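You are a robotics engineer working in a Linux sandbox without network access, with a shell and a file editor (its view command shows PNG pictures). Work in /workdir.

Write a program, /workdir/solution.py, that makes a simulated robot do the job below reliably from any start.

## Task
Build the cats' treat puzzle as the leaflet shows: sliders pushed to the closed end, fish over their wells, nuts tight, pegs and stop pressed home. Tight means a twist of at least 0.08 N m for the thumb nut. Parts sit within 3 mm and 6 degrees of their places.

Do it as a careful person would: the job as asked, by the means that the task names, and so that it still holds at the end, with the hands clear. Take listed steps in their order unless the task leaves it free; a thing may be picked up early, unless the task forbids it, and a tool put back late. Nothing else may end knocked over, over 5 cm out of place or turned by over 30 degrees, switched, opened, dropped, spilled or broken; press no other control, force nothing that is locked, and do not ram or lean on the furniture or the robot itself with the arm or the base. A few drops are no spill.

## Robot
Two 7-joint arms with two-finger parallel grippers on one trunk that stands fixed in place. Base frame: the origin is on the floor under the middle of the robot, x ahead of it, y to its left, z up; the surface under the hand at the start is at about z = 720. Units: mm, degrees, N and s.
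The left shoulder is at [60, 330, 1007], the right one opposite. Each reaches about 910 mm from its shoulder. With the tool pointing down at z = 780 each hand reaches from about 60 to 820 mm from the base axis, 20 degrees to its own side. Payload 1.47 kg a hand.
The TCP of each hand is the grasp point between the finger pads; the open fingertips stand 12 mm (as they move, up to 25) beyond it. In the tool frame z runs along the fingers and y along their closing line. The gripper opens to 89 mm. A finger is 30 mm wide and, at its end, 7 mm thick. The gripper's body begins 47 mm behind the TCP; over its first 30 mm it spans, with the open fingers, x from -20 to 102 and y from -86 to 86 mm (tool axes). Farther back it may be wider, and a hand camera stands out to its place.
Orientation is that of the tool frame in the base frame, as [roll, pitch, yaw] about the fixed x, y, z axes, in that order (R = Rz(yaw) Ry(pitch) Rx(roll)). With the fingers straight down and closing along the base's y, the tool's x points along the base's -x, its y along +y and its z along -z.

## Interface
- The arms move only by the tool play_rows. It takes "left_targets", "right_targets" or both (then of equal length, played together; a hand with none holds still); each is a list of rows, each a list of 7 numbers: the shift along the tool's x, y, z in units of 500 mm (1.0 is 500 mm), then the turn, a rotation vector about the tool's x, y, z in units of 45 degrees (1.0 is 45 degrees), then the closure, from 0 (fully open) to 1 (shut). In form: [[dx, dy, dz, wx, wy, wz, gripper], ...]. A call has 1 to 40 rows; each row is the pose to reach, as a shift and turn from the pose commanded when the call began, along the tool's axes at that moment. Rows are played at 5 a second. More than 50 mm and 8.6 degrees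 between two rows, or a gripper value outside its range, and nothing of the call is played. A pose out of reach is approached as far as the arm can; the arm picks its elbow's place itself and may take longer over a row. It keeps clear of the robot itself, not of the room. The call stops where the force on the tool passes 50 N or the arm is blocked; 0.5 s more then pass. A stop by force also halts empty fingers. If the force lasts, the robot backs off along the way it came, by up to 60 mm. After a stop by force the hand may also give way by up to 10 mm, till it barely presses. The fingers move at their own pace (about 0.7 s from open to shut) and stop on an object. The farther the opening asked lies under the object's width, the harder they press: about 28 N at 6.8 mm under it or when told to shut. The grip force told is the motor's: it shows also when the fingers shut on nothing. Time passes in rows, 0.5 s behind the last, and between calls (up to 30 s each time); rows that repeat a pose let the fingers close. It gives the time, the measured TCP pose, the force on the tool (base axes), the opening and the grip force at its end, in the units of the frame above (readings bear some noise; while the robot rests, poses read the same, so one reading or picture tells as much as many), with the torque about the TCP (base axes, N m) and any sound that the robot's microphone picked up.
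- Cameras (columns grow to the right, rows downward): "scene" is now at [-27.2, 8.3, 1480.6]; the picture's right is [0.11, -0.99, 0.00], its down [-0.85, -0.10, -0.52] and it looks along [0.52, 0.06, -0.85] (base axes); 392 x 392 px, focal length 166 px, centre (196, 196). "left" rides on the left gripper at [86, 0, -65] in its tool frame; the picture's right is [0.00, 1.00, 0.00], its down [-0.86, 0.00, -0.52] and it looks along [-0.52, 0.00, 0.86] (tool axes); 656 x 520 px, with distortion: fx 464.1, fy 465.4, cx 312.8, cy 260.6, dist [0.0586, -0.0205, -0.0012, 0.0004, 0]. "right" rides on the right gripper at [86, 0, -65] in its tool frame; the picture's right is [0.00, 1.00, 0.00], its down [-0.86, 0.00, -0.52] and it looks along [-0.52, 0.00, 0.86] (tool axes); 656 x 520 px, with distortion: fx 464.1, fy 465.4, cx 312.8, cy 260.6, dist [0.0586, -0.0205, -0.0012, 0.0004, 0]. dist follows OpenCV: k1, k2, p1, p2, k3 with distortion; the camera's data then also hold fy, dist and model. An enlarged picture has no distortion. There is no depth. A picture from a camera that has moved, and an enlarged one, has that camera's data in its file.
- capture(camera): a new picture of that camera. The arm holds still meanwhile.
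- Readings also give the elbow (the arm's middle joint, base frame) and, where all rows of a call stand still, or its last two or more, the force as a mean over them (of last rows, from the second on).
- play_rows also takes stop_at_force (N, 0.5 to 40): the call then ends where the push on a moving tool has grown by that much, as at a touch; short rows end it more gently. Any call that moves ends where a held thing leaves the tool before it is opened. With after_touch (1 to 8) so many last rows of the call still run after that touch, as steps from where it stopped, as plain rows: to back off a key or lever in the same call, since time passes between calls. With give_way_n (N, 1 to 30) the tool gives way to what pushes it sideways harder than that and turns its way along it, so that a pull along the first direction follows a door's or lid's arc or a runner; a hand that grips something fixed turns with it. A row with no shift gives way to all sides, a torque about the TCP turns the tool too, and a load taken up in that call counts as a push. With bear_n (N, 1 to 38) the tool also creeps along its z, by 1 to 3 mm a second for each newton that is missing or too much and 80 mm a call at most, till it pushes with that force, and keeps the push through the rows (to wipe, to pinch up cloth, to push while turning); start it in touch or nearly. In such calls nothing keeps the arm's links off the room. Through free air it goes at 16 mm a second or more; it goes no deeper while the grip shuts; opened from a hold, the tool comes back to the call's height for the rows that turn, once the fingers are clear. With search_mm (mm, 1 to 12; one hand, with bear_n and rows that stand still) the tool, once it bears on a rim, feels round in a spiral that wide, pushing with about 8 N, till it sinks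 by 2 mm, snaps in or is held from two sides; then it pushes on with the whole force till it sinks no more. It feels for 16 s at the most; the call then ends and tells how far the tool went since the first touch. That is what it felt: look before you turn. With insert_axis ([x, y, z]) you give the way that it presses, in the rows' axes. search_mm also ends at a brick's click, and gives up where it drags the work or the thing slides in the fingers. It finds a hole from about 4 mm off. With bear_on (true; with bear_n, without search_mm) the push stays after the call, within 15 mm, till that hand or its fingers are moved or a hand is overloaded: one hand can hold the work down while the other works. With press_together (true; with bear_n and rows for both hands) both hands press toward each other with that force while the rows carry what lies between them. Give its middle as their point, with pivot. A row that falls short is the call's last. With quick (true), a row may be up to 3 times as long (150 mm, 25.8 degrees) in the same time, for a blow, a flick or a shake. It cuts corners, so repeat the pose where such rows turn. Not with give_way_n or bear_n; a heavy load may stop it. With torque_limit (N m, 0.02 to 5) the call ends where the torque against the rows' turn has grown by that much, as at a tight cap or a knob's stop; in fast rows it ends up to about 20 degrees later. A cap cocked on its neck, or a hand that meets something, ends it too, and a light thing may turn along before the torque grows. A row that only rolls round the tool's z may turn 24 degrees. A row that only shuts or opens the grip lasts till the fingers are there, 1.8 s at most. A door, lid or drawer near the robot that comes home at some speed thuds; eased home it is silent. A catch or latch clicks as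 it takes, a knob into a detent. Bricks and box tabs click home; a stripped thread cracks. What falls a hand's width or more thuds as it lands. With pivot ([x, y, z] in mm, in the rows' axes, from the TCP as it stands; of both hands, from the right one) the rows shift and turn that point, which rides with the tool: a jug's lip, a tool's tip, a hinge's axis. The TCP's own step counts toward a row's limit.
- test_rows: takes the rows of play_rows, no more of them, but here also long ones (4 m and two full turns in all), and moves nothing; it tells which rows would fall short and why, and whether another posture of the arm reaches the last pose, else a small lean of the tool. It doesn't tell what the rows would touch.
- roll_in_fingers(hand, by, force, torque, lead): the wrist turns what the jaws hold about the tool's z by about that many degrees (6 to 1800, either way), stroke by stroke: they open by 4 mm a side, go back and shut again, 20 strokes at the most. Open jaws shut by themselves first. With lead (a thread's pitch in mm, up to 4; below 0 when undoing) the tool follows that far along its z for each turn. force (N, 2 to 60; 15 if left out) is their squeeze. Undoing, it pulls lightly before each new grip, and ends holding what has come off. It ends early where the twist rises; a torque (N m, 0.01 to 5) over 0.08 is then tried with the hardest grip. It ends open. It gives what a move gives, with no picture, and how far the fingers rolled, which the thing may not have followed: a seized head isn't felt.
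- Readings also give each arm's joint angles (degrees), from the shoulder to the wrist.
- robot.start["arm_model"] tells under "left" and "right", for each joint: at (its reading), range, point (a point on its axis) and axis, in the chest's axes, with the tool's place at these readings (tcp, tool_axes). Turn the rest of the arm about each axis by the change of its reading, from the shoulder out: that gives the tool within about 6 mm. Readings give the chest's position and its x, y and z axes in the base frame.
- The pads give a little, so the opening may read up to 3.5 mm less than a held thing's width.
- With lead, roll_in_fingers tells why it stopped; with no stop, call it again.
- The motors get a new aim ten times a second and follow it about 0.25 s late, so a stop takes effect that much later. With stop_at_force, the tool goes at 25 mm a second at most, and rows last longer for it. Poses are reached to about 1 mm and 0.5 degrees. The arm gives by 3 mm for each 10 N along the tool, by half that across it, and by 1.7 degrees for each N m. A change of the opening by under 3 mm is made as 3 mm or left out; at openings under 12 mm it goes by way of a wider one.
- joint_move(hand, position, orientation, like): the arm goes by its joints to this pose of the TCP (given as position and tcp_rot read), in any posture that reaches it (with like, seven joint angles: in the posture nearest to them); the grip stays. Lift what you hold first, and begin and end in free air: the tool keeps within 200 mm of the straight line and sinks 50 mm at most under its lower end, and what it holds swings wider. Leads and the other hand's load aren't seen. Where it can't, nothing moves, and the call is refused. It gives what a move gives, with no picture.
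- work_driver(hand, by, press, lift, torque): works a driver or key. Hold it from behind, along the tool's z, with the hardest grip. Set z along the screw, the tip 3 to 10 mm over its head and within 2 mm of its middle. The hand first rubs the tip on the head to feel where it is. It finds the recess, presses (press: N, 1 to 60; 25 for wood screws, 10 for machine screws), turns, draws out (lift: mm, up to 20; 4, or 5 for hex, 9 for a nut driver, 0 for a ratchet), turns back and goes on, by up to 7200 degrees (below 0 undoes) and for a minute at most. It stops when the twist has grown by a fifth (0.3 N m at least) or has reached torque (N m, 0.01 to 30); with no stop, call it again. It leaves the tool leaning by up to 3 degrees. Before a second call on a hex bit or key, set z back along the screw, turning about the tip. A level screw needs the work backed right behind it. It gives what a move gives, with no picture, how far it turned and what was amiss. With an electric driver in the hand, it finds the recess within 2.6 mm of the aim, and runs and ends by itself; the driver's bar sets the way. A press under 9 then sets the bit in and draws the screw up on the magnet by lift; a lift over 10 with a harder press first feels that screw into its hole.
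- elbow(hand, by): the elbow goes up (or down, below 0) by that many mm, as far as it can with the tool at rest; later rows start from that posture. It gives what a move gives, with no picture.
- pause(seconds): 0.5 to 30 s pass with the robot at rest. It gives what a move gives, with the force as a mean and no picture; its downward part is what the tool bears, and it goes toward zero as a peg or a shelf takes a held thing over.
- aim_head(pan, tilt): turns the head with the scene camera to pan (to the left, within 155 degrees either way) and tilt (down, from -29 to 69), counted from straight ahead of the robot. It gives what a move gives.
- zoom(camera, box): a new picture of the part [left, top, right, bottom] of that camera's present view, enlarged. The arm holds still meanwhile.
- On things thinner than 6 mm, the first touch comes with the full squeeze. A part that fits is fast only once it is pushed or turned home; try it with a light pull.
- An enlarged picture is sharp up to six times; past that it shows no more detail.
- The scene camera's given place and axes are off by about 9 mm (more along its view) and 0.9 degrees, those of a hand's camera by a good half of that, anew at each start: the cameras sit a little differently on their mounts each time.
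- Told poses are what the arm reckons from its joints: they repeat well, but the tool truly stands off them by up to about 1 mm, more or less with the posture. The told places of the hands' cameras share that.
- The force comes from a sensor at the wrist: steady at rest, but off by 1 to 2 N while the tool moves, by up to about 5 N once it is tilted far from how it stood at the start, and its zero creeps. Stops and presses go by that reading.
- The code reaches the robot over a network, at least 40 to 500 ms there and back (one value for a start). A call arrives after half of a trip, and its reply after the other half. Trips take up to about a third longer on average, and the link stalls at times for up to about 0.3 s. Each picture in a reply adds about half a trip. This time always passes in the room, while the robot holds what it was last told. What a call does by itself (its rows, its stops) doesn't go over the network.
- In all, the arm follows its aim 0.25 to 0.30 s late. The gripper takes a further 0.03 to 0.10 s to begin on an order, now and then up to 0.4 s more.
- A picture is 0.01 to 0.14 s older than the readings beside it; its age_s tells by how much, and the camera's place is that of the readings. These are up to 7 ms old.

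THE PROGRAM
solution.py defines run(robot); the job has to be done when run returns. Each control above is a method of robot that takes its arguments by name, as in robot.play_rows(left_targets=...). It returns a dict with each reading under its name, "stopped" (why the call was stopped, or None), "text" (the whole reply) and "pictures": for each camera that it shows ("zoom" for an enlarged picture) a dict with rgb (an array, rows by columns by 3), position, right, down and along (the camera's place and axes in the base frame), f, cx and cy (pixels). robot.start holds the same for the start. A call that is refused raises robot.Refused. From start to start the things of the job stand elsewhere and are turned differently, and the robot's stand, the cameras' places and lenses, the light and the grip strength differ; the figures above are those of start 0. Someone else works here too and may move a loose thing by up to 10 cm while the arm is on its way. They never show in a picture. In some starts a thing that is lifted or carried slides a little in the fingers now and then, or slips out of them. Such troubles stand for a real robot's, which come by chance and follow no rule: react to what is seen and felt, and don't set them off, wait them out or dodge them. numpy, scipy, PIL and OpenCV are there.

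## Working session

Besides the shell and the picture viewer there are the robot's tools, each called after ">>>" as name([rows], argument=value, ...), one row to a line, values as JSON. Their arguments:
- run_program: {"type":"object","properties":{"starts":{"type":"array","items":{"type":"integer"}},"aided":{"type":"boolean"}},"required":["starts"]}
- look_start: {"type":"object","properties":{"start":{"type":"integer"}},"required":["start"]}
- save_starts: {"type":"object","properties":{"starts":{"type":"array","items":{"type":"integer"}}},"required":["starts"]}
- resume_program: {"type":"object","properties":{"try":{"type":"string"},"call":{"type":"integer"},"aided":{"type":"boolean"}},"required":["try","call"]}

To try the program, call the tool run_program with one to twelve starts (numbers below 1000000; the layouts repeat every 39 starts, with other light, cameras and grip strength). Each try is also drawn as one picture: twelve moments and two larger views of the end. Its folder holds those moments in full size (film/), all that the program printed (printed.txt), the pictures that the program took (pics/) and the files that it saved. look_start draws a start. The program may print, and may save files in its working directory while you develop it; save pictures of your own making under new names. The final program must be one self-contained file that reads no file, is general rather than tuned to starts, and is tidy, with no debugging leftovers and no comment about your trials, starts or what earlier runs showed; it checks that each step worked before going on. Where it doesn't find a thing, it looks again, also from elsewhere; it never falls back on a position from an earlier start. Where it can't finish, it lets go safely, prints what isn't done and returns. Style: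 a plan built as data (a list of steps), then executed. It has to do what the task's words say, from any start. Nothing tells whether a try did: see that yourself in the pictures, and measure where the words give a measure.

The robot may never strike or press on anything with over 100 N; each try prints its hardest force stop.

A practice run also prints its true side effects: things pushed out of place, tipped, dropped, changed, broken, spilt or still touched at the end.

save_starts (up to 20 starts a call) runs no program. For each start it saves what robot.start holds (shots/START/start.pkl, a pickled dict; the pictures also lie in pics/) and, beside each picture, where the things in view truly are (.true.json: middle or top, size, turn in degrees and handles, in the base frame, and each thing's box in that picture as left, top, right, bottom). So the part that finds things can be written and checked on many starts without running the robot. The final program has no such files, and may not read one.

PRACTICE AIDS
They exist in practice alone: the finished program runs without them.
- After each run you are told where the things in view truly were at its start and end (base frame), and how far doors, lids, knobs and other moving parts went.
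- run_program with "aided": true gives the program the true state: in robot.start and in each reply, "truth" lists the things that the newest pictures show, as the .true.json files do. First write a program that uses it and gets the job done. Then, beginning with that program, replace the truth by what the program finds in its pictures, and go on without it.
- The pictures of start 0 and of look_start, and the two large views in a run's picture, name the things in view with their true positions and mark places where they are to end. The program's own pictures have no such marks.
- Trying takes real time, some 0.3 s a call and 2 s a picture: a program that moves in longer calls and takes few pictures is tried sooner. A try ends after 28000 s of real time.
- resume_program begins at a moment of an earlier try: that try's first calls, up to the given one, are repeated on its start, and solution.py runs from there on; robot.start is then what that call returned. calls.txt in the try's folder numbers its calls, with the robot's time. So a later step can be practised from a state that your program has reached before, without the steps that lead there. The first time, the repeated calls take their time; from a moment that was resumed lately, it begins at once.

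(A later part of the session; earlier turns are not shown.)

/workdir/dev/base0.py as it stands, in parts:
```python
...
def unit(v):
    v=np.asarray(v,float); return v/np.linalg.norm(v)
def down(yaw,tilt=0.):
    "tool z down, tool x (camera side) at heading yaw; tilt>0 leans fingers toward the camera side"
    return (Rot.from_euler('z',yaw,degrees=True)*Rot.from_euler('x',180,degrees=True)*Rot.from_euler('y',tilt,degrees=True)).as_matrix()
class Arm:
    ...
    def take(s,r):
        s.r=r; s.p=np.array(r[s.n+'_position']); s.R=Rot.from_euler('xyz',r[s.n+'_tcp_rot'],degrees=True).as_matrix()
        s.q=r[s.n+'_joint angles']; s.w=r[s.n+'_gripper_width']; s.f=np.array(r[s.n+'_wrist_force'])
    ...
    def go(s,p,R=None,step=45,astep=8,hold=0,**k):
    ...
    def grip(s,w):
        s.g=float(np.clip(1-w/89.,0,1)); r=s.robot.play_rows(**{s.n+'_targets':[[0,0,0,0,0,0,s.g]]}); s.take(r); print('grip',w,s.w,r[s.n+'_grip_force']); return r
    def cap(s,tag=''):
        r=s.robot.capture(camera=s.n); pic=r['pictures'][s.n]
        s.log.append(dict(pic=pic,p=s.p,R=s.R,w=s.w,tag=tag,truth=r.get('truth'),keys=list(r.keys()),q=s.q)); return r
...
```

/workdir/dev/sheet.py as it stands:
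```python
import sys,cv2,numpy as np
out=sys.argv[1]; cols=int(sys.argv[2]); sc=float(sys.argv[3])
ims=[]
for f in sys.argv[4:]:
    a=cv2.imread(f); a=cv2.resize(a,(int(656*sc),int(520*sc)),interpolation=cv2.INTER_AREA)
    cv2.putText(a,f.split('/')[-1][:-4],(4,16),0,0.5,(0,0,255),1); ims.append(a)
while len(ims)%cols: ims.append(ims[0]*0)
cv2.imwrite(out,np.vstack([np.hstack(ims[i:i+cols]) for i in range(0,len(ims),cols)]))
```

View /workdir/tmp/a.png

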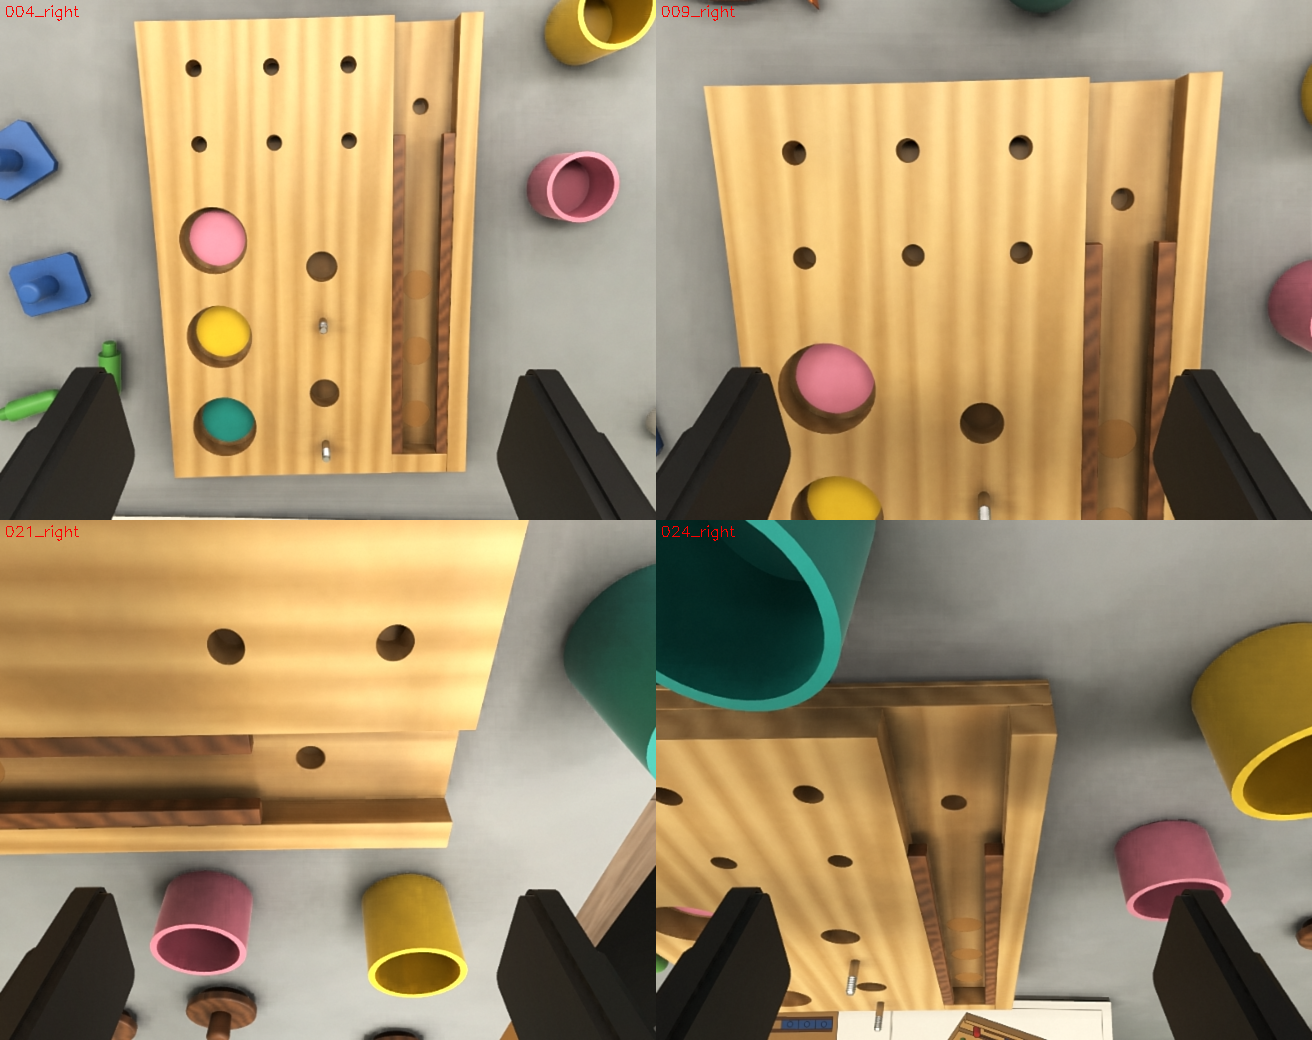

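```bash
cd /workdir; python3 dev/sheet.py tmp/a.png 3 0.8 $(ls runs/005_start0/pics/*right.png | tail -6 | sed -n '1p;3,6p') $(ls runs/005_start0/pics/*left.png | tail -4)
```

```text
(no output)
```

View /workdir/tmp/a.png

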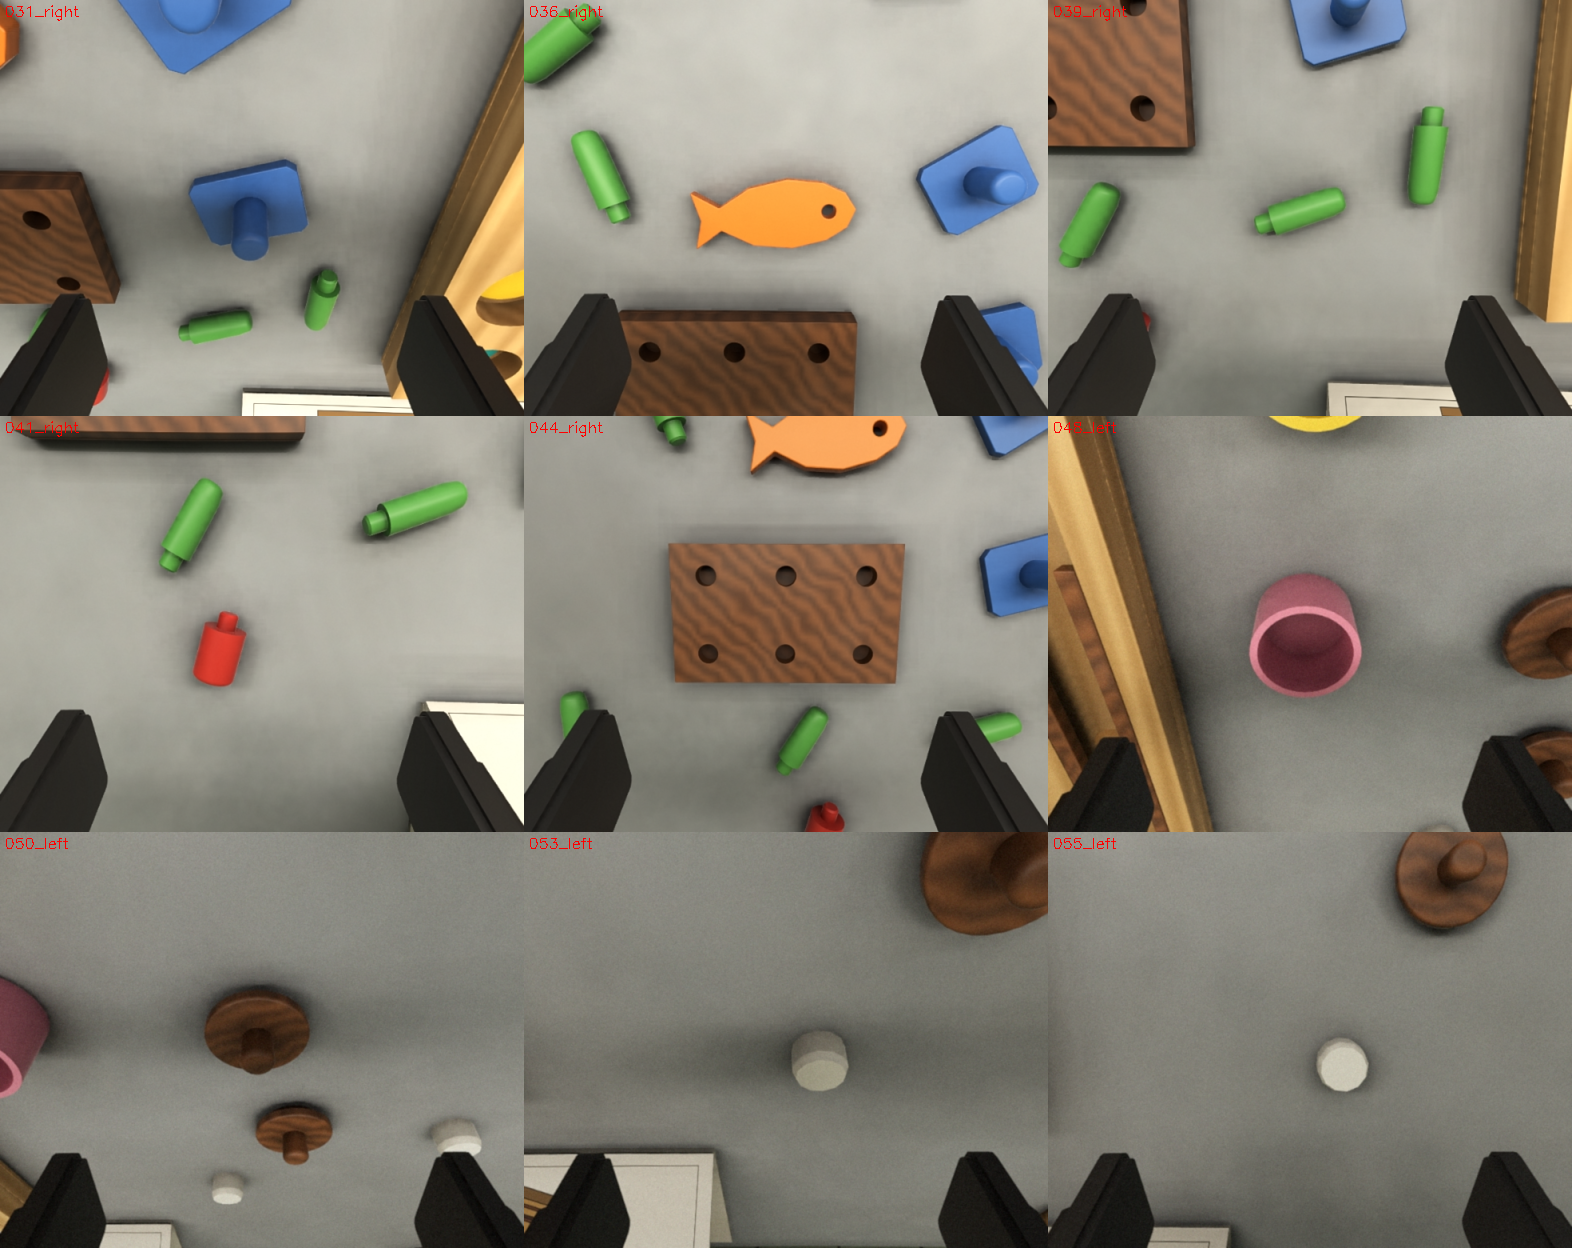

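```bash
cd /workdir; python3 -c "
import pickle,json,glob
d=pickle.load(open('runs/005_start0/log.pkl','rb'))
seen={}
for l in d['R']+d['L']:
    for t in l['truth']:
        seen[(t['name'],tuple(t['centre']))]=t
for k,t in seen.items():
    if t['name'] not in('blue slider','cup lid'): print({a:b for a,b in t.items() if a!='box'})
import collections
S=collections.defaultdict(set); P=collections.defaultdict(set)
for f in glob.glob('shots/*/pics/*.true.json'):
    for t in json.load(open(f))['things']:
        S[t['name']].add((tuple(t['size']),t['tilt'],tuple(t['foot_top_z']))); P[t['name']].add((int(f.split('/')[1]),*t['centre'][:2],t['yaw']))
import numpy as np
for k in S:
    a=np.array(list(P[k])); print(k,S[k],len(a),a.min(0)[1:3],a.max(0)[1:3])
print(sorted(P['leaflet']))
print(sorted(P['red stop']))
import numpy as np
for s in (0,1,2,3,4,5):
    d=pickle.load(open(f'shots/{s}/start.pkl','rb'))
    from scipy.spatial.transform import Rotation as Rot
    for n in('left','right'):
        p=d['pictures'][n]; R=Rot.from_euler('xyz',d[n+'_tcp_rot'],degrees=True).as_matrix()
        print(s,n,(R.T@(p['position']-d[n+'_position'])).round(1),(R.T@p['along']).round(3),(R.T@p['right']).round(3),p['f'],p['fy'],p['cx'],p['cy'],p['dist'],p['rgb'].shape)
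    print(d['pictures']['scene']['f'],d['pictures']['scene']['position'],d['pictures']['scene']['rgb'].shape)
"
```

```text
{'name': 'puzzle board', 'centre': [488.0, 85.0, 744.0], 'size': [320.0, 220.0, 49.0], 'yaw': -178.0, 'tilt': 0, 'foot_top_z': [720.0, 769.0]}
{'name': 'teal cup', 'centre': [270.0, 117.0, 747.0], 'size': [46.0, 46.0, 54.0], 'yaw': -146.0, 'tilt': 0, 'foot_top_z': [720.0, 774.0]}
{'name': 'yellow cup', 'centre': [328.0, 265.0, 741.0], 'size': [46.0, 46.0, 42.0], 'yaw': -141.0, 'tilt': 0, 'foot_top_z': [720.0, 762.0]}
{'name': 'pink cup', 'centre': [433.0, 263.0, 736.0], 'size': [46.0, 46.0, 32.0], 'yaw': 8.0, 'tilt': 0, 'foot_top_z': [720.0, 752.0]}
{'name': 'orange fish', 'centre': [272.0, -27.0, 725.0], 'size': [80.0, 36.0, 10.0], 'yaw': 83.0, 'tilt': 0, 'foot_top_z': [720.0, 730.0]}
{'name': 'orange fish', 'centre': [434.0, -234.0, 725.0], 'size': [80.0, 36.0, 10.0], 'yaw': -85.0, 'tilt': 0, 'foot_top_z': [720.0, 730.0]}
{'name': 'green peg', 'centre': [603.0, -136.0, 728.0], 'size': [16.0, 16.0, 47.0], 'yaw': 108.0, 'tilt': 91, 'foot_top_z': [719.0, 736.0]}
{'name': 'green peg', 'centre': [575.0, -73.0, 728.0], 'size': [16.0, 16.0, 47.0], 'yaw': -3.0, 'tilt': 91, 'foot_top_z': [719.0, 736.0]}
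{'name': 'thumb nut', 'centre': [536.0, 509.0, 728.0], 'size': [25.0, 25.0, 16.0], 'yaw': -32.0, 'tilt': 0, 'foot_top_z': [720.0, 736.0]}
{'name': 'thumb nut', 'centre': [617.0, 360.0, 728.0], 'size': [25.0, 25.0, 16.0], 'yaw': 99.0, 'tilt': 0, 'foot_top_z': [720.0, 736.0]}
{'name': 'red stop', 'centre': [670.0, -229.0, 731.0], 'size': [22.0, 22.0, 36.0], 'yaw': 165.0, 'tilt': 90, 'foot_top_z': [720.0, 742.0]}
{'name': 'leaflet', 'centre': [801.0, 88.0, 853.0], 'size': [420.0, 193.0, 265.0], 'yaw': -91.0, 'tilt': 0, 'foot_top_z': [720.0, 985.0]}
{'name': 'green peg', 'centre': [610.0, -244.0, 728.0], 'size': [16.0, 16.0, 47.0], 'yaw': 149.0, 'tilt': 91, 'foot_top_z': [719.0, 736.0]}
{'name': 'green peg', 'centre': [416.0, -321.0, 728.0], 'size': [16.0, 16.0, 47.0], 'yaw': -160.0, 'tilt': 91, 'foot_top_z': [719.0, 736.0]}
{'name': 'green peg', 'centre': [354.0, -337.0, 728.0], 'size': [16.0, 16.0, 47.0], 'yaw': -53.0, 'tilt': 91, 'foot_top_z': [719.0, 736.0]}
{'name': 'green peg', 'centre': [603.0, -382.0, 728.0], 'size': [16.0, 16.0, 47.0], 'yaw': -176.0, 'tilt': 91, 'foot_top_z': [719.0, 736.0]}
puzzle board {((320.0, 220.0, 49.0), 0, (720.0, 769.0))} 39 [ 418. -100.] [620. 190.]
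blue slider {((50.0, 40.0, 32.0), 0, (720.0, 752.0))} 117 [ 279. -341.] [673. -30.]
teal cup {((46.0, 46.0, 54.0), 0, (720.0, 774.0))} 39 [270. -59.] [737. 552.]
cup lid {((48.0, 48.0, 27.0), 0, (720.0, 747.0))} 117 [290. 123.] [753. 480.]
yellow cup {((46.0, 46.0, 42.0), 0, (720.0, 762.0))} 38 [ 278. -178.] [728. 540.]
pink cup {((46.0, 46.0, 32.0), 0, (720.0, 752.0))} 39 [ 296. -117.] [752. 544.]
orange fish {((80.0, 36.0, 10.0), 0, (720.0, 730.0))} 78 [ 249. -565.] [561. -24.]
green peg {((16.0, 16.0, 47.0), 91, (716.0, 739.0)), ((16.0, 16.0, 47.0), 91, (717.0, 738.0)), ((16.0, 16.0, 47.0), 91, (719.0, 736.0))} 157 [ 439. -510.] [908. 127.]
[]
[]
0 left [ 86.2   0.5 -65.8] [-0.518 -0.002  0.855] [-0.001  1.     0.002] 464.1 465.4 312.8 260.6 [ 0.0586 -0.0205 -0.0012  0.0004  0.    ] (520, 656, 3)
0 right [ 86.9  -0.1 -64.1] [-0.518 -0.001  0.855] [-0.001  1.     0.001] 464.1 465.4 312.8 260.6 [ 0.0586 -0.0205 -0.0012  0.0004  0.    ] (520, 656, 3)
166.1 [ -27.2    8.3 1480.6] (392, 392, 3)
1 left [ 86.2  -0.1 -65.6] [-0.517 -0.001  0.856] [-0.001  1.     0.   ] 464.1 465.4 312.8 260.6 [ 0.0586 -0.0205 -0.0012  0.0004  0.    ] (520, 656, 3)
1 right [ 86.9   0.4 -64.3] [-0.518 -0.002  0.856] [-0.001  1.     0.002] 464.1 465.4 312.8 260.6 [ 0.0586 -0.0205 -0.0012  0.0004  0.    ] (520, 656, 3)
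178.4 [ -34.8   17.7 1475.3] (392, 392, 3)
2 left [ 86.4  -0.1 -66.4] [-0.516 -0.001  0.857] [-0.     1.     0.001] 464.1 465.4 312.8 260.6 [ 0.0586 -0.0205 -0.0012  0.0004  0.    ] (520, 656, 3)
2 right [ 86.3  -0.8 -64.3] [-0.516 -0.001  0.857] [0.001 1.    0.002] 464.1 465.4 312.8 260.6 [ 0.0586 -0.0205 -0.0012  0.0004  0.    ] (520, 656, 3)
186.6 [ -20.5   10.4 1488.4] (392, 392, 3)
3 left [ 86.6  -0.7 -65.9] [-0.516  0.001  0.857] [-0.     1.    -0.001] 464.1 465.4 312.8 260.6 [ 0.0586 -0.0205 -0.0012  0.0004  0.    ] (520, 656, 3)
3 right [ 85.9   0.2 -64.3] [-0.517  0.001  0.856] [ 0.001  1.    -0.001] 464.1 465.4 312.8 260.6 [ 0.0586 -0.0205 -0.0012  0.0004  0.    ] (520, 656, 3)
175.7 [-2.190e+01 -1.400e+00  1.486e+03] (392, 392, 3)
4 left [ 85.9  -0.1 -65.7] [-0.517 -0.001  0.856] [-0.     1.     0.001] 464.1 465.4 312.8 260.6 [ 0.0586 -0.0205 -0.0012  0.0004  0.    ] (520, 656, 3)
4 right [ 86.2   0.6 -64.4] [-0.516 -0.001  0.857] [0.001 1.    0.001] 464.1 465.4 312.8 260.6 [ 0.0586 -0.0205 -0.0012  0.0004  0.    ] (520, 656, 3)
148.4 [ -20.7    8.9 1488. ] (392, 392, 3)
5 left [ 85.9   0.  -65.5] [-0.517  0.001  0.856] [ 0.     1.    -0.001] 464.1 465.4 312.8 260.6 [ 0.0586 -0.0205 -0.0012  0.0004  0.    ] (520, 656, 3)
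5 right [ 86.7   0.3 -64.4] [-0.516  0.001  0.856] [ 0.     1.    -0.001] 464.1 465.4 312.8 260.6 [ 0.0586 -0.0205 -0.0012  0.0004  0.    ] (520, 656, 3)
154.7 [ -25.4  -11.3 1482.9] (392, 392, 3)
```

```bash
cd /workdir; cat > tmp/k.py <<'E'
import pickle,json,glob,numpy as np
from scipy.spatial.transform import Rotation as Rot
np.set_printoptions(suppress=True,linewidth=150)
d=pickle.load(open('runs/005_start0/log.pkl','rb'))
st=pickle.load(open('shots/0/start.pkl','rb'))
def fk(m,q):
    R=np.eye(3);t=np.zeros(3)
    for a,p,q0,qi in zip(m['axis'],m['point'],m['at'],q):
        r=Rot.from_rotvec(np.array(a)/np.linalg.norm(a)*np.radians(qi-q0)).as_matrix()
        t=t+R@(p-r@p); R=R@r
    return R@m['tcp']+t+st['chest position'],R@np.array(m['tool_axes']).T
for n,k in(('right','R'),('left','L')):
  for l in d[k][::2]:
    p=l['pic'];R=l['R']
    f,Rf=fk(st['arm_model'][n],l['q'])
    Rc=np.stack([p['right'],p['down'],p['along']],1)
    print(n,(R.T@(p['position']-l['p'])).round(1),Rot.from_matrix(R.T@Rc).as_euler('xyz',degrees=True).round(2),'fk',(f-l['p']).round(1),Rot.from_matrix(R.T@Rf).as_rotvec(degrees=True).round(2),p['age_s'])
for s in range(39):
    P={}
    for f in glob.glob(f'shots/{s}/pics/*.true.json'):
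        for t in json.load(open(f))['things']:
            x,y=t['centre'][:2]
            dr=np.hypot(x-60,y+330); dl=np.hypot(x-60,y-330)
            if t['name']!='puzzle board' and (dr if t['name'][:2] in('gr','bl','or') else dl)>660: P[x,y]=(t['name'][:5],x,y,t['yaw'],int(dr),int(dl))
    if P: print(s,list(P.values()))
E
python3 tmp/k.py
```

```text
right [ 86.8   0.3 -63.5] [-31.19  -0.06  90.1 ] fk [ 0.1 -0.4  0.2] [0.   0.02 0.05] 0.051
right [ 86.9   0.1 -64.2] [-31.33  -0.03  90.09] fk [ 0.2 -0.6 -0.3] [ 0.02 -0.04  0.04] 0.026
right [ 86.4   1.2 -64.5] [-31.07  -0.06  90.09] fk [-0.  -0.   0.1] [-0.05  0.02  0.01] 0.042
right [ 86.    0.2 -64.5] [-30.95  -0.01  90.05] fk [-0.3  0.5  0.3] [-0.06 -0.08 -0.15] 0.038
right [ 87.2  -0.  -64.4] [-31.16  -0.09  89.89] fk [-0.  -0.1 -0.1] [ 0.06  0.   -0.06] 0.022
right [ 86.3   0.8 -64.3] [-31.08  -0.06  90.07] fk [ 0.6 -0.5 -0.1] [-0.03 -0.01  0.14] 0.042
right [ 86.4   0.8 -64.1] [-31.06  -0.15  90.02] fk [-0.4  0.5  0.4] [-0.04 -0.01 -0.08] 0.036
right [ 86.7   0.4 -64. ] [-31.26  -0.01  90.07] fk [ 0.2 -0.2  0.6] [-0.06 -0.04 -0.06] 0.029
right [ 86.1   0.3 -64.4] [-30.97  -0.15  89.98] fk [ 0.2 -0.6 -0.2] [-0.03  0.07  0.01] 0.051
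left [ 86.    0.5 -65.8] [-31.28  -0.14  90.03] fk [-0.  -0.4 -0.1] [-0.02 -0.01  0.14] 0.046
left [ 85.6   0.6 -65.6] [-31.27  -0.08  90.02] fk [ 0.1 -0.9 -0.3] [ 0.07 -0.01  0.04] 0.026
1 [('green', 735.0, -235.0, 77.0, 681, 880), ('green', 727.0, -106.0, -67.0, 703, 796)]
2 [('teal ', 707.0, 516.0, 19.0, 1065, 673), ('green', 857.0, -388.0, -93.0, 799, 1072), ('green', 777.0, -27.0, 88.0, 778, 800), ('green', 733.0, -129.0, -144.0, 702, 814)]
3 [('green', 706.0, -112.0, -32.0, 681, 782), ('green', 750.0, -479.0, -105.0, 705, 1063), ('green', 800.0, -337.0, 34.0, 740, 996)]
4 [('green', 744.0, -330.0, -40.0, 684, 950), ('green', 791.0, -259.0, 178.0, 734, 938)]
5 [('green', 718.0, -213.0, -149.0, 668, 853), ('green', 694.0, -94.0, 107.0, 676, 762)]
6 [('green', 730.0, -338.0, -49.0, 670, 946)]
7 [('green', 739.0, -475.0, -91.0, 694, 1053)]
8 [('green', 770.0, 14.0, 58.0, 788, 777), ('green', 730.0, -170.0, 46.0, 688, 836), ('green', 908.0, -246.0, 22.0, 852, 1025)]
9 [('pink ', 705.0, 98.0, 73.0, 774, 685), ('green', 709.0, -75.0, -70.0, 697, 765), ('green', 780.0, -298.0, 137.0, 720, 955)]
10 [('teal ', 737.0, 358.0, -101.0, 965, 677), ('pink ', 719.0, 505.0, 61.0, 1063, 681), ('green', 746.0, -80.0, 100.0, 730, 799), ('green', 751.0, -367.0, 47.0, 691, 981), ('green', 793.0, -190.0, 161.0, 746, 898)]
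11 [('green', 756.0, -206.0, -102.0, 706, 878)]
12 [('green', 724.0, -458.0, 139.0, 676, 1030)]
13 [('green', 680.0, 56.0, 42.0, 730, 677), ('green', 692.0, -63.0, -115.0, 686, 744)]
14 [('green', 748.0, -85.0, -147.0, 730, 803)]
15 [('green', 659.0, 97.0, -48.0, 735, 642), ('green', 697.0, -64.0, 123.0, 690, 749)]
16 [('green', 746.0, -423.0, 101.0, 692, 1018)]
17 [('green', 601.0, 127.0, 95.0, 708, 577), ('green', 700.0, 50.0, 134.0, 744, 698)]
18 [('green', 714.0, -17.0, 118.0, 725, 740), ('green', 744.0, -448.0, 57.0, 694, 1035)]
19 [('green', 752.0, -390.0, -126.0, 694, 998)]
20 [('blue ', 673.0, -81.0, -66.0, 661, 738), ('pink ', 752.0, 450.0, -62.0, 1042, 702), ('green', 842.0, -208.0, -177.0, 791, 949), ('green', 729.0, -164.0, 124.0, 689, 831)]
21 [('green', 828.0, -367.0, -122.0, 768, 1037), ('green', 737.0, -184.0, 117.0, 692, 850), ('green', 881.0, -264.0, -99.0, 823, 1013), ('green', 830.0, -263.0, 143.0, 772, 971)]
23 [('green', 736.0, -480.0, -73.0, 692, 1055)]
24 [('teal ', 735.0, 232.0, -108.0, 878, 682), ('green', 873.0, -321.0, -97.0, 813, 1041), ('green', 793.0, -401.0, -6.0, 736, 1035), ('green', 774.0, -322.0, 132.0, 714, 966), ('green', 764.0, -197.0, 78.0, 716, 879)]
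25 [('green', 811.0, -301.0, -105.0, 751, 980)]
26 [('green', 722.0, 20.0, 31.0, 748, 730), ('green', 767.0, -129.0, 115.0, 735, 842), ('green', 741.0, -60.0, -82.0, 732, 784)]
27 [('green', 716.0, -242.0, 55.0, 661, 870), ('green', 819.0, -206.0, -13.0, 769, 929), ('green', 753.0, -351.0, 136.0, 693, 971), ('green', 746.0, -67.0, -56.0, 734, 792)]
28 [('green', 751.0, -5.0, 117.0, 763, 767), ('green', 776.0, -402.0, -15.0, 719, 1023), ('green', 726.0, -139.0, -161.0, 692, 814)]
30 [('cup l', 753.0, 279.0, 22.0, 922, 694), ('green', 742.0, -214.0, 139.0, 691, 872), ('green', 718.0, -104.0, 16.0, 695, 788)]
31 [('green', 800.0, -198.0, 125.0, 751, 909), ('green', 734.0, -213.0, -3.0, 684, 865), ('green', 698.0, -59.0, -144.0, 693, 747)]
32 [('yello', 728.0, 283.0, 9.0, 906, 669), ('green', 811.0, -292.0, 67.0, 751, 975), ('green', 700.0, -140.0, 53.0, 667, 794)]
33 [('green', 772.0, -123.0, 166.0, 741, 843)]
34 [('teal ', 728.0, 200.0, -40.0, 852, 680), ('green', 728.0, -293.0, -6.0, 669, 913), ('green', 800.0, -510.0, -5.0, 761, 1119)]
35 [('green', 851.0, -241.0, -44.0, 795, 975), ('green', 770.0, -285.0, -39.0, 711, 939), ('green', 843.0, -388.0, -128.0, 785, 1062), ('green', 784.0, -24.0, -149.0, 786, 805)]
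36 [('green', 743.0, -163.0, -59.0, 703, 842), ('green', 748.0, -244.0, 170.0, 693, 896), ('green', 734.0, 3.0, 146.0, 751, 749)]
37 [('green', 773.0, -432.0, 38.0, 720, 1043), ('green', 694.0, -143.0, 141.0, 661, 791)]
38 [('green', 829.0, -279.0, 0.0, 770, 980), ('green', 747.0, -89.0, 47.0, 728, 804)]
```

```bash
cd /workdir; cat > tmp/r.py <<'E'
import pickle,numpy as np,cv2
from scipy.spatial.transform import Rotation as Rot
from scipy.optimize import least_squares
np.set_printoptions(suppress=True,linewidth=150,precision=2)
d=pickle.load(open('runs/005_start0/log.pkl','rb'))
def proj(pic,P,cal=np.zeros(6)):
    Rc=np.stack([pic['right'],pic['down'],pic['along']],1); 
    c=pic['position']+Rc@cal[:3]; Rc=Rc@Rot.from_rotvec(cal[3:6],degrees=True).as_matrix()
    X=(P-c)@Rc; x=X[...,0]/X[...,2]; y=X[...,1]/X[...,2]; k1,k2,p1,p2,_=pic['dist']; r=x*x+y*y; g=1+k1*r+k2*r*r
    return np.stack([(x*g+2*p1*x*y+p2*(r+2*x*x))*pic['f']+pic['cx']-.5,(y*g+p1*(r+2*y*y)+2*p2*x*y)*pic['fy']+pic['cy']-.5],-1)
if __name__=='__main__':
  Rb=Rot.from_euler('z',-178,degrees=True).as_matrix()
  X,Y=np.meshgrid(np.arange(-175,175,.3333),np.arange(125,-125,-.3333))
  P=np.stack([X,Y,0*X+30],-1)@Rb.T+[488,85,720]
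  uv=proj(d['R'][0]['pic'],P).astype('f4')
  im=cv2.remap(d['R'][0]['pic']['rgb'],uv[...,0],uv[...,1],cv2.INTER_CUBIC)
  uv=proj(d['R'][10]['pic'],P).astype('f4')
  im2=cv2.remap(d['R'][10]['pic']['rgb'],uv[...,0],uv[...,1],cv2.INTER_CUBIC)
  im=(im//2+im2//2)
  for x in range(-160,161,20): cv2.putText(im,str(x),((x+175)*3-12,12),0,.4,(255,0,0)); cv2.line(im,((x+175)*3,14),((x+175)*3,26),(255,0,0))
  for y in range(-100,101,20): cv2.putText(im,str(y),(0,(125-y)*3),0,.4,(255,0,0)); cv2.line(im,(25,(125-y)*3),(37,(125-y)*3),(255,0,0))
  cv2.imwrite('tmp/a.png',im[...,::-1])
E
python3 tmp/r.py
```

```text
(no output)
```

View /workdir/tmp/a.png

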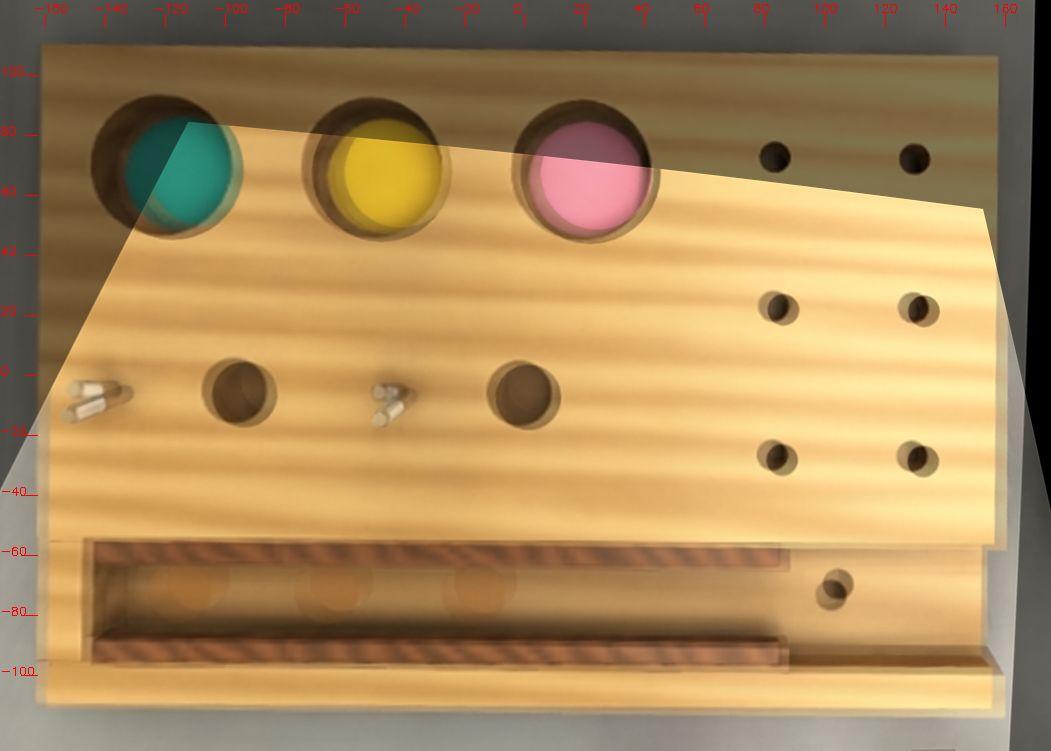

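```bash
cd /workdir; cat > tmp/ba.py <<'E'
import sys; sys.path.insert(0,'tmp')
from r import *
from scipy.ndimage import map_coordinates, gaussian_filter
views=d['R'][:11]
USE=sys.argv[1]
if USE=='tool':
    R0=Rot.from_euler('xyz',[-31.15,-.06,90.05],degrees=True).as_matrix()
    for l in views:
        Rc=l['R']@R0; l['pic'].update(position=l['p']+l['R']@[86.5,.4,-64.2],right=Rc[:,0],down=Rc[:,1],along=Rc[:,2])
G=dict(bx=488,by=85,yaw=-178,top=28,fl=12,lip=28,sx=108,sy=-76,sr=5.2,pr=5.2,cr=24,wr=11,x0=-160,x1=160,y0=-110,y1=110,ca=-56,cb=-97,la=-63,lb=-89,le=86,ce=-146,fs=0)
C=[('c',-119,68),('c',-49,68),('c',21,68),('w',-95,-6),('w',0,-6)]+[('p',x,y) for x in(85,132) for y in(72,22,-28)]
for i,c in enumerate(C): G[f'x{i}_']=c[1];G[f'y{i}_']=c[2]
for i in range(6): G[f'cal{i}']=0
def model(g):
    P=[];T=[]
    def circ(x,y,z,r,n):
        a=np.linspace(0,2*np.pi,n,endpoint=False); P.append(np.stack([x+r*np.cos(a),y+r*np.sin(a),z+0*a],1)); T.append(np.stack([-np.sin(a),np.cos(a),0*a],1))
    def line(a,b,n):
        a=np.array(a,float);b=np.array(b,float); t=np.linspace(.06,.94,n)[:,None]; P.append(a+(b-a)*t); T.append(np.tile((b-a)/np.linalg.norm(b-a),(n,1)))
    for i,c in enumerate(C): circ(g[f'x{i}_'],g[f'y{i}_'],g['top'],g[c[0]+'r'],24)
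    circ(g['sx'],g['sy'],g['fl'],g['sr'],24)
    z=g['top']
    line([g['x0'],g['y1'],z],[g['x0'],g['y0'],z],20); line([g['x1'],g['ca'],z],[g['x1'],g['y1'],z],20)
    line([g['x1'],g['y1'],z],[g['x0'],g['y1'],z],20); line([g['x0'],g['y0'],z],[g['x1'],g['y0'],z],20)
    P[-4:]=[p for p in P[-4:]]; T[-4:]=[-t for t in T[-4:]]
    line([g['le'],g['ca'],z],[g['ce'],g['ca'],z],20); line([g['ce'],g['cb'],z],[g['le'],g['cb'],z],20)
    line([g['ce'],g['cb']+8,z],[g['ce'],g['ca']-8,z],8); T[-1]*=-1
    line([g['ce'],g['la'],g['lip']],[g['le'],g['la'],g['lip']],20); line([g['le'],g['lb'],g['lip']],[g['ce'],g['lb'],g['lip']],20)
    line([g['le'],g['la'],g['lip']],[g['le'],g['ca'],g['lip']],4);line([g['le'],g['cb'],g['lip']],[g['le'],g['lb'],g['lip']],4)
    ids=np.concatenate([np.full(len(p),i) for i,p in enumerate(P)])
    Rb=Rot.from_euler('z',g['yaw'],degrees=True).as_matrix()
    return np.vstack(P)@Rb.T+[g['bx'],g['by'],720],np.vstack(T)@Rb.T,ids
def pj(l,P,g):
    pic=dict(l['pic']); pic['f']*=1+g['fs']/100; pic['fy']*=1+g['fs']/100
    return proj(pic,P,np.array([g[f'cal{i}'] for i in range(6)]))
grays=[gaussian_filter(l['pic']['rgb'][...,:2].mean(2),.7) for l in views]
for it,rng in enumerate([14,10,6,4,3,2.5,2,2]):
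    P,T,ids=model(G); obs=[]
    for l,gr in zip(views,grays):
        uv=pj(l,P,G); t=pj(l,P+T*.1,G)-uv; t/=np.linalg.norm(t,axis=1)[:,None]; n=np.stack([-t[:,1],t[:,0]],1)
        s=np.arange(-rng-.5,rng+.6,.25); S=uv[:,None]+n[:,None]*s[:,None]
        pr=map_coordinates(gr,[S[...,1],S[...,0]],order=3,mode='nearest'); gd=np.gradient(pr,axis=1)*4
        k=gd[:,2:-2].argmax(1)+2; i=np.arange(len(k)); a,b,c=gd[i,k-1],gd[i,k],gd[i,k+1]
        off=s[k]+.25*np.clip((a-c)/(2*(a-2*b+c)-1e-9),-1,1)
        z=(P-l['pic']['position'])@l['pic']['along']
        ok=(z>50)&(b>6)&(uv[:,0]>8)&(uv[:,0]<648)&(uv[:,1]>8)&(uv[:,1]<512)&(pr.min(1)>42)&(b>=a)&(b>=c)
        if it<3: ok&=ids<11
        obs.append((ok,(uv+n*off[:,None])[ok],n[ok]))
    free=['bx','by','yaw','top']+[f'cal{i}' for i in range(6)] if it<2 else [k for k in G if k not in('x0','y0','fs')]
    if it>=2 and len(sys.argv)>2: free.append('fs')
    def res(x):
        g={**G,**dict(zip(free,x))}; P,_,_=model(g)
        return np.concatenate([((pj(l,P[ok],g)-o)*n).sum(1) for l,(ok,o,n) in zip(views,obs)]+[[(g['y3_']-g['y4_'])*30,(g['x0']+g['x1'])*30,(g['y0']+g['y1'])*30][:1 if it>2 else 0]]+[.01*(x-[G[k] for k in free])])
    r=least_squares(res,[G[k] for k in free],loss='soft_l1',f_scale=.5); G.update(zip(free,r.x))
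    print(it,len(r.fun),np.median(abs(r.fun)).round(3))
print({k:round(float(v),2) for k,v in G.items()})
P,T,ids=model(G)
for l,(ok,o,n) in zip(views,obs):
    def f(x): return ((pj(l,P[ok]+[x[0],x[1],x[2]],G)-o)*n).sum(1)
    r=least_squares(f,[0,0,0],loss='soft_l1',f_scale=.3); print(ok.sum(),r.x,np.median(abs(r.fun)).round(2),end=' | ')
E
python3 tmp/ba.py cam | tail -3; echo; python3 tmp/ba.py tool | tail -3
```

```text
7 2842 0.319
{'bx': 487.08, 'by': 85.07, 'yaw': -178.47, 'top': 29.74, 'fl': 16.19, 'lip': 29.4, 'sx': 106.6, 'sy': -75.04, 'sr': 5.4, 'pr': 5.22, 'cr': 23.46, 'wr': 10.9, 'x0': -160.0, 'x1': 159.7, 'y0': -110.0, 'y1': 109.18, 'ca': -54.67, 'cb': -96.18, 'la': -62.93, 'lb': -85.76, 'le': 87.65, 'ce': -145.0, 'fs': 0.0, 'x0_': -120.17, 'y0_': 69.48, 'x1_': -50.18, 'y1_': 69.47, 'x2_': 19.77, 'y2_': 69.41, 'x3_': -95.26, 'y3_': -5.38, 'x4_': -0.25, 'y4_': -5.39, 'x5_': 84.81, 'y5_': 74.45, 'x6_': 84.84, 'y6_': 24.54, 'x7_': 84.67, 'y7_': -25.38, 'x8_': 131.75, 'y8_': 74.42, 'x9_': 131.78, 'y9_': 24.5, 'x10_': 131.69, 'y10_': -25.42, 'cal0': 0.57, 'cal1': 0.3, 'cal2': -1.08, 'cal3': 0.49, 'cal4': -0.2, 'cal5': -0.1}
421 [ 0.39 -0.05 -0.43] 0.13 | 416 [-0.23 -0.04 -0.02] 0.25 | 271 [-0.15  0.02 -0.69] 0.18 | 217 [ 0.17  0.07 -0.72] 0.15 | 136 [-1.01  0.48 -0.34] 0.18 | 198 [ 0.14 -0.04  0.33] 0.15 | 312 [ 0.23 -0.25  0.39] 0.17 | 108 [ 0.1  -0.08  0.32] 0.18 | 146 [-0.13  0.74  1.24] 0.33 | 285 [-0.04 -0.17  0.05] 0.2 | 283 [-0.14 -0.16  0.1 ] 0.18 | 
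7 1895 0.404
{'bx': 495.65, 'by': 66.64, 'yaw': -199.55, 'top': 30.41, 'fl': 14.48, 'lip': 29.55, 'sx': 106.88, 'sy': -79.52, 'sr': 6.0, 'pr': 5.21, 'cr': 23.32, 'wr': 10.84, 'x0': -160.0, 'x1': 162.9, 'y0': -110.0, 'y1': 105.94, 'ca': -59.32, 'cb': -99.05, 'la': -64.56, 'lb': -87.0, 'le': 82.06, 'ce': -136.53, 'fs': 0.0, 'x0_': -122.37, 'y0_': 7.29, 'x1_': -57.49, 'y1_': 32.26, 'x2_': 7.56, 'y2_': 57.14, 'x3_': -72.77, 'y3_': -53.19, 'x4_': 15.57, 'y4_': -19.75, 'x5_': 66.59, 'y5_': 84.95, 'x6_': 84.3, 'y6_': 38.47, 'x7_': 102.06, 'y7_': -7.97, 'x8_': 110.3, 'y8_': 101.66, 'x9_': 128.13, 'y9_': 55.22, 'x10_': 145.87, 'y10_': 8.71, 'cal0': -0.07, 'cal1': 1.41, 'cal2': -0.72, 'cal3': 0.7, 'cal4': -0.12, 'cal5': 0.08}
273 [ 0.26 -0.08 -0.35] 0.15 | 286 [-0.12  0.04 -0.81] 0.28 | 162 [-0.5  -0.26 -1.14] 0.18 | 134 [ 0.56 -0.11 -0.44] 0.15 | 115 [-0.15  0.19 -0.28] 0.29 | 52 [-0.01  1.17  0.02] 0.4 | 240 [ 0.22 -0.04  0.19] 0.22 | 54 [-0.03 -0.07  0.21] 0.15 | 148 [0.87 0.38 0.2 ] 0.49 | 191 [-0.13 -0.15 -0.16] 0.25 | 191 [ 0.   -0.01 -0.01] 0.19 | 
```

```bash
cd /workdir; cat > tmp/k2.py <<'E'
import pickle,numpy as np
from scipy.spatial.transform import Rotation as Rot
np.set_printoptions(suppress=True,linewidth=150,precision=2)
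for s in (0,5):
  st=pickle.load(open(f'shots/{s}/start.pkl','rb'))
  for n in('right','left'):
    m=st['arm_model'][n]
    R=np.eye(3);t=np.zeros(3); A=[];P=[]
    for a,p,q0 in zip(m['axis'],m['point'],m['at']):
        A.append(R@a);P.append(R@p+t)
        r=Rot.from_rotvec(np.array(a)/np.linalg.norm(a)*np.radians(-q0)).as_matrix()
        t=t+R@(p-r@p); R=R@r
    print(n,np.array(A).round(2).tolist(),np.array(P).round(1).tolist(),R@m['tcp']+t,(R@np.array(m['tool_axes']).T).round(3).tolist(),m['range'])
E
python3 tmp/k2.py
```

```text
right [[0.0, 0.0, 1.0], [0.0, 1.0, 0.0], [0.0, -0.0, 1.0], [0.0, 1.0, 0.0], [0.0, -0.0, 1.0], [0.0, 1.0, 0.0], [0.0, -0.0, 1.0]] [[60.0, -330.0, 0.0], [60.0, -330.0, 0.0], [60.0, -330.0, 293.0], [112.5, -330.0, 293.0], [35.1, -330.0, 635.5], [35.1, -330.0, 635.5], [-41.0, -330.1, 732.5]] [ -41.   -330.08  882.19] [[-1.0, -0.0, 0.0], [0.0, -1.0, -0.0], [0.0, -0.0, 1.0]] [[-175.0, 175.0], [-116.0, 118.0], [-175.0, 175.0], [-3.0, 181.0], [-175.0, 175.0], [-95.0, 178.0], [-175.0, 175.0]]
left [[0.0, 0.0, -1.0], [0.0, 1.0, 0.0], [-0.0, -0.0, -1.0], [0.0, 1.0, -0.0], [0.0, -0.0, -1.0], [0.0, 1.0, -0.0], [-0.0, -0.0, -1.0]] [[60.0, 330.0, 0.0], [60.0, 330.0, 0.0], [60.0, 330.0, 293.0], [112.6, 329.9, 293.0], [35.1, 330.0, 635.6], [35.1, 330.0, 635.6], [-40.8, 330.0, 732.6]] [-40.8  330.01 882.4 ] [[-1.0, 0.0, 0.0], [-0.0, -1.0, 0.0], [0.0, 0.0, 1.0]] [[-175.0, 175.0], [-116.0, 118.0], [-175.0, 175.0], [-3.0, 181.0], [-175.0, 175.0], [-95.0, 178.0], [-175.0, 175.0]]
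right [[0.0, 0.0, 1.0], [0.0, 1.0, 0.0], [-0.0, -0.0, 1.0], [0.0, 1.0, -0.0], [-0.0, -0.0, 1.0], [-0.0, 1.0, -0.0], [-0.0, -0.0, 1.0]] [[60.0, -330.0, 0.0], [60.0, -330.0, 0.0], [60.0, -330.0, 293.0], [112.4, -330.0, 293.0], [34.9, -330.0, 635.5], [34.9, -330.0, 635.5], [-41.2, -330.1, 732.5]] [ -41.26 -330.09  882.26] [[-1.0, -0.0, -0.0], [0.0, -1.0, -0.0], [-0.0, -0.0, 1.0]] [[-175.0, 175.0], [-116.0, 118.0], [-175.0, 175.0], [-3.0, 181.0], [-175.0, 175.0], [-95.0, 178.0], [-175.0, 175.0]]
left [[0.0, 0.0, -1.0], [0.0, 1.0, 0.0], [-0.0, -0.0, -1.0], [0.0, 1.0, -0.0], [-0.0, -0.0, -1.0], [0.0, 1.0, -0.0], [-0.0, -0.0, -1.0]] [[60.0, 330.0, 0.0], [60.0, 330.0, 0.0], [60.0, 330.0, 293.0], [112.5, 330.1, 293.0], [35.1, 330.0, 635.5], [35.1, 330.0, 635.5], [-40.9, 330.0, 732.4]] [-40.92 329.99 882.24] [[-1.0, 0.0, 0.0], [-0.0, -1.0, 0.0], [0.0, 0.0, 1.0]] [[-175.0, 175.0], [-116.0, 118.0], [-175.0, 175.0], [-3.0, 181.0], [-175.0, 175.0], [-95.0, 178.0], [-175.0, 175.0]]
```

```bash
cd /workdir; cat >> dev/base0.py <<'E'
UPPER=np.array([52.5,0,293.]);FORE=np.array([-77.5,0,342.5]);HAND=np.array([-76.,0,247])
LIM=np.array([[-175,175],[-116,118],[-175,175],[-3,181],[-175,175],[-95,178],[-175,175.]])
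def rz(a):
    a=np.radians(a);c,s,o=np.cos(a),np.sin(a),np.zeros_like(a); return np.stack([c,-s,o,s,c,o,o,o,o+1],-1).reshape(np.shape(a)+(3,3))
def ry(a):
    a=np.radians(a);c,s,o=np.cos(a),np.sin(a),np.zeros_like(a); return np.stack([c,o,s,o,o+1,o,-s,o,c],-1).reshape(np.shape(a)+(3,3))
def wrap(a): return (a+180)%360-180
def ik(n,p,R):
    S=np.array([60,330 if n=='left' else -330,1007.])
    q7=np.arange(-174,175,1.5); R6=R@rz(-q7-180); W=p-R6@HAND; v=S-W
    c=((v*v).sum(-1)-UPPER@UPPER-FORE@FORE)/(2*np.linalg.norm(UPPER)*np.linalg.norm(FORE))
    q4=np.degrees(np.arccos(np.clip(c,-1,1))+np.arctan2(52.5,293)+np.arctan2(77.5,342.5))
    u=-(ry(-q4)@UPPER+FORE); w=np.einsum('nji,nj->ni',R6,v); s5=-w[:,1]/u[:,0]
    q5=np.degrees(np.arcsin(np.clip(s5,-1,1)))
    q6=wrap(np.degrees(np.arctan2(u[:,0]*np.cos(np.radians(q5)),u[:,2])-np.arctan2(w[:,0],w[:,2])))
    R3=R6@ry(-q6)@rz(-q5)@ry(-q4); sg=np.where(R3[:,2,0]>0,-1,1)
    q2=sg*np.degrees(np.arccos(R3[:,2,2])); q1=np.degrees(np.arctan2(sg*R3[:,1,2],sg*R3[:,0,2])); q3=np.degrees(np.arctan2(sg*R3[:,2,1],-sg*R3[:,2,0]))
    q=np.stack([q1,q2,q3,q4,q5,q6,q7],-1); ok=(abs(c)<1)&(abs(s5)<1)&((q>LIM[:,0])&(q<LIM[:,1])).all(-1)
    E=S+R3@UPPER
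    cost=np.where(ok,(q5/40)**2+(q3/60)**2+np.maximum(0,abs(q7)-150)**2/200+(E[:,2]<950)*50,np.inf)
    i=cost.argmin()
    if not ok[i]: return None
    return q[i]*([-1,1,-1,1,-1,1,-1] if n=='left' else 1)
def jm(s,p,R):
    p=np.array(p,float); q=ik(s.n,p,R)
    if q is None: print('no ik',p); return
    t0=s.r['time']
    try: r=s.robot.joint_move(hand=s.n,position=p.tolist(),orientation=Rot.from_matrix(R).as_euler('xyz',degrees=True).tolist(),like=q.tolist())
    except s.robot.Refused as e: print('REFUSED',e); return
    s.take(r); print(s.n,'jm',p.round(0),'err',(s.p-p).round(1),q.round(0),s.q,r['time'],r['stopped'],[k for k in r if k not in s.robot.start and k!='truth'],r['text'][:100].split('time')[0])
    return r
Arm.jm=jm
def jlook(s,target,yaw,tilt,dist,tag=''):
    R=down(yaw,tilt); along=R@[-.518,0,.8554]
    s.jm(np.array(target)-dist*along-R@[86,0,-65],R); return s.cap(tag)
Arm.jlook=jlook
E
cat dev/base0.py > solution.py; cat >> solution.py <<'E'
import time
def run(robot):
    t0=time.time()
    L=Arm(robot,'left');R=Arm(robot,'right')
    L.jm([150,700,1050],down(160)); R.jm([150,-700,1050],down(200))
    r=robot.aim_head(pan=0,tilt=55)
    r=robot.capture(camera='scene'); S=[r['pictures']['scene']]
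    for box in ([70,110,200,260],[190,110,320,260],[150,160,240,250]):
        S.append(robot.zoom(camera='scene',box=box)['pictures']['zoom'])
    print(time.time()-t0)
    # gripper pictures
    Rl=down(-70,-90)
    Rl=down(110,90) if False else np.stack([[0,0,1.],[-1.,0,0],[0,-1.,0]],1)
    print(np.linalg.det(Rl))
    Rl=np.stack([[0,0,1.],np.cross(unit([1,-1,0]),[0,0,1.]),unit([1,-1,0])],1)
    L.jm([430,0,900],Rl); L.go([430,0,830],Rl)
    c=np.array([430,0,830])-Rl[:,2]*25
    R.jlook(c,135-180,25,230,'top open')
    L.grip(16); R.cap('top 16'); L.grip(0); R.cap('top 0')
    L.go([430,0,870],Rl@rz(90))
    c=np.array([430,0,870])-Rl[:,2]*45
    R.jlook(c,135-180,25,260,'side shut')
    r=robot.zoom(camera='right',box=[200,180,460,380])
    Lp=(L.p,L.R)
    L.go([430,0,950],Rl); L.jm([150,700,1050],down(160))
    for w in (89,60,36,24,16,0):
        R.grip(w)
        if w==89: R.jm([330,-460,850],down(90))
        R.go([330,-460,755],down(90))
        r=R.go([330,-460,725],down(90),step=3,stop_at_force=3); print(r['text'].split('time')[0],R.w,R.p,R.f)
        R.go([330,-460,770],down(90))
        R.cap('w%d'%w)
    pickle.dump(dict(L=L.log,R=R.log,S=S,Lp=Lp),open('log.pkl','wb'))
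    print(time.time()-t0)
E
```

```text
(no output)
```

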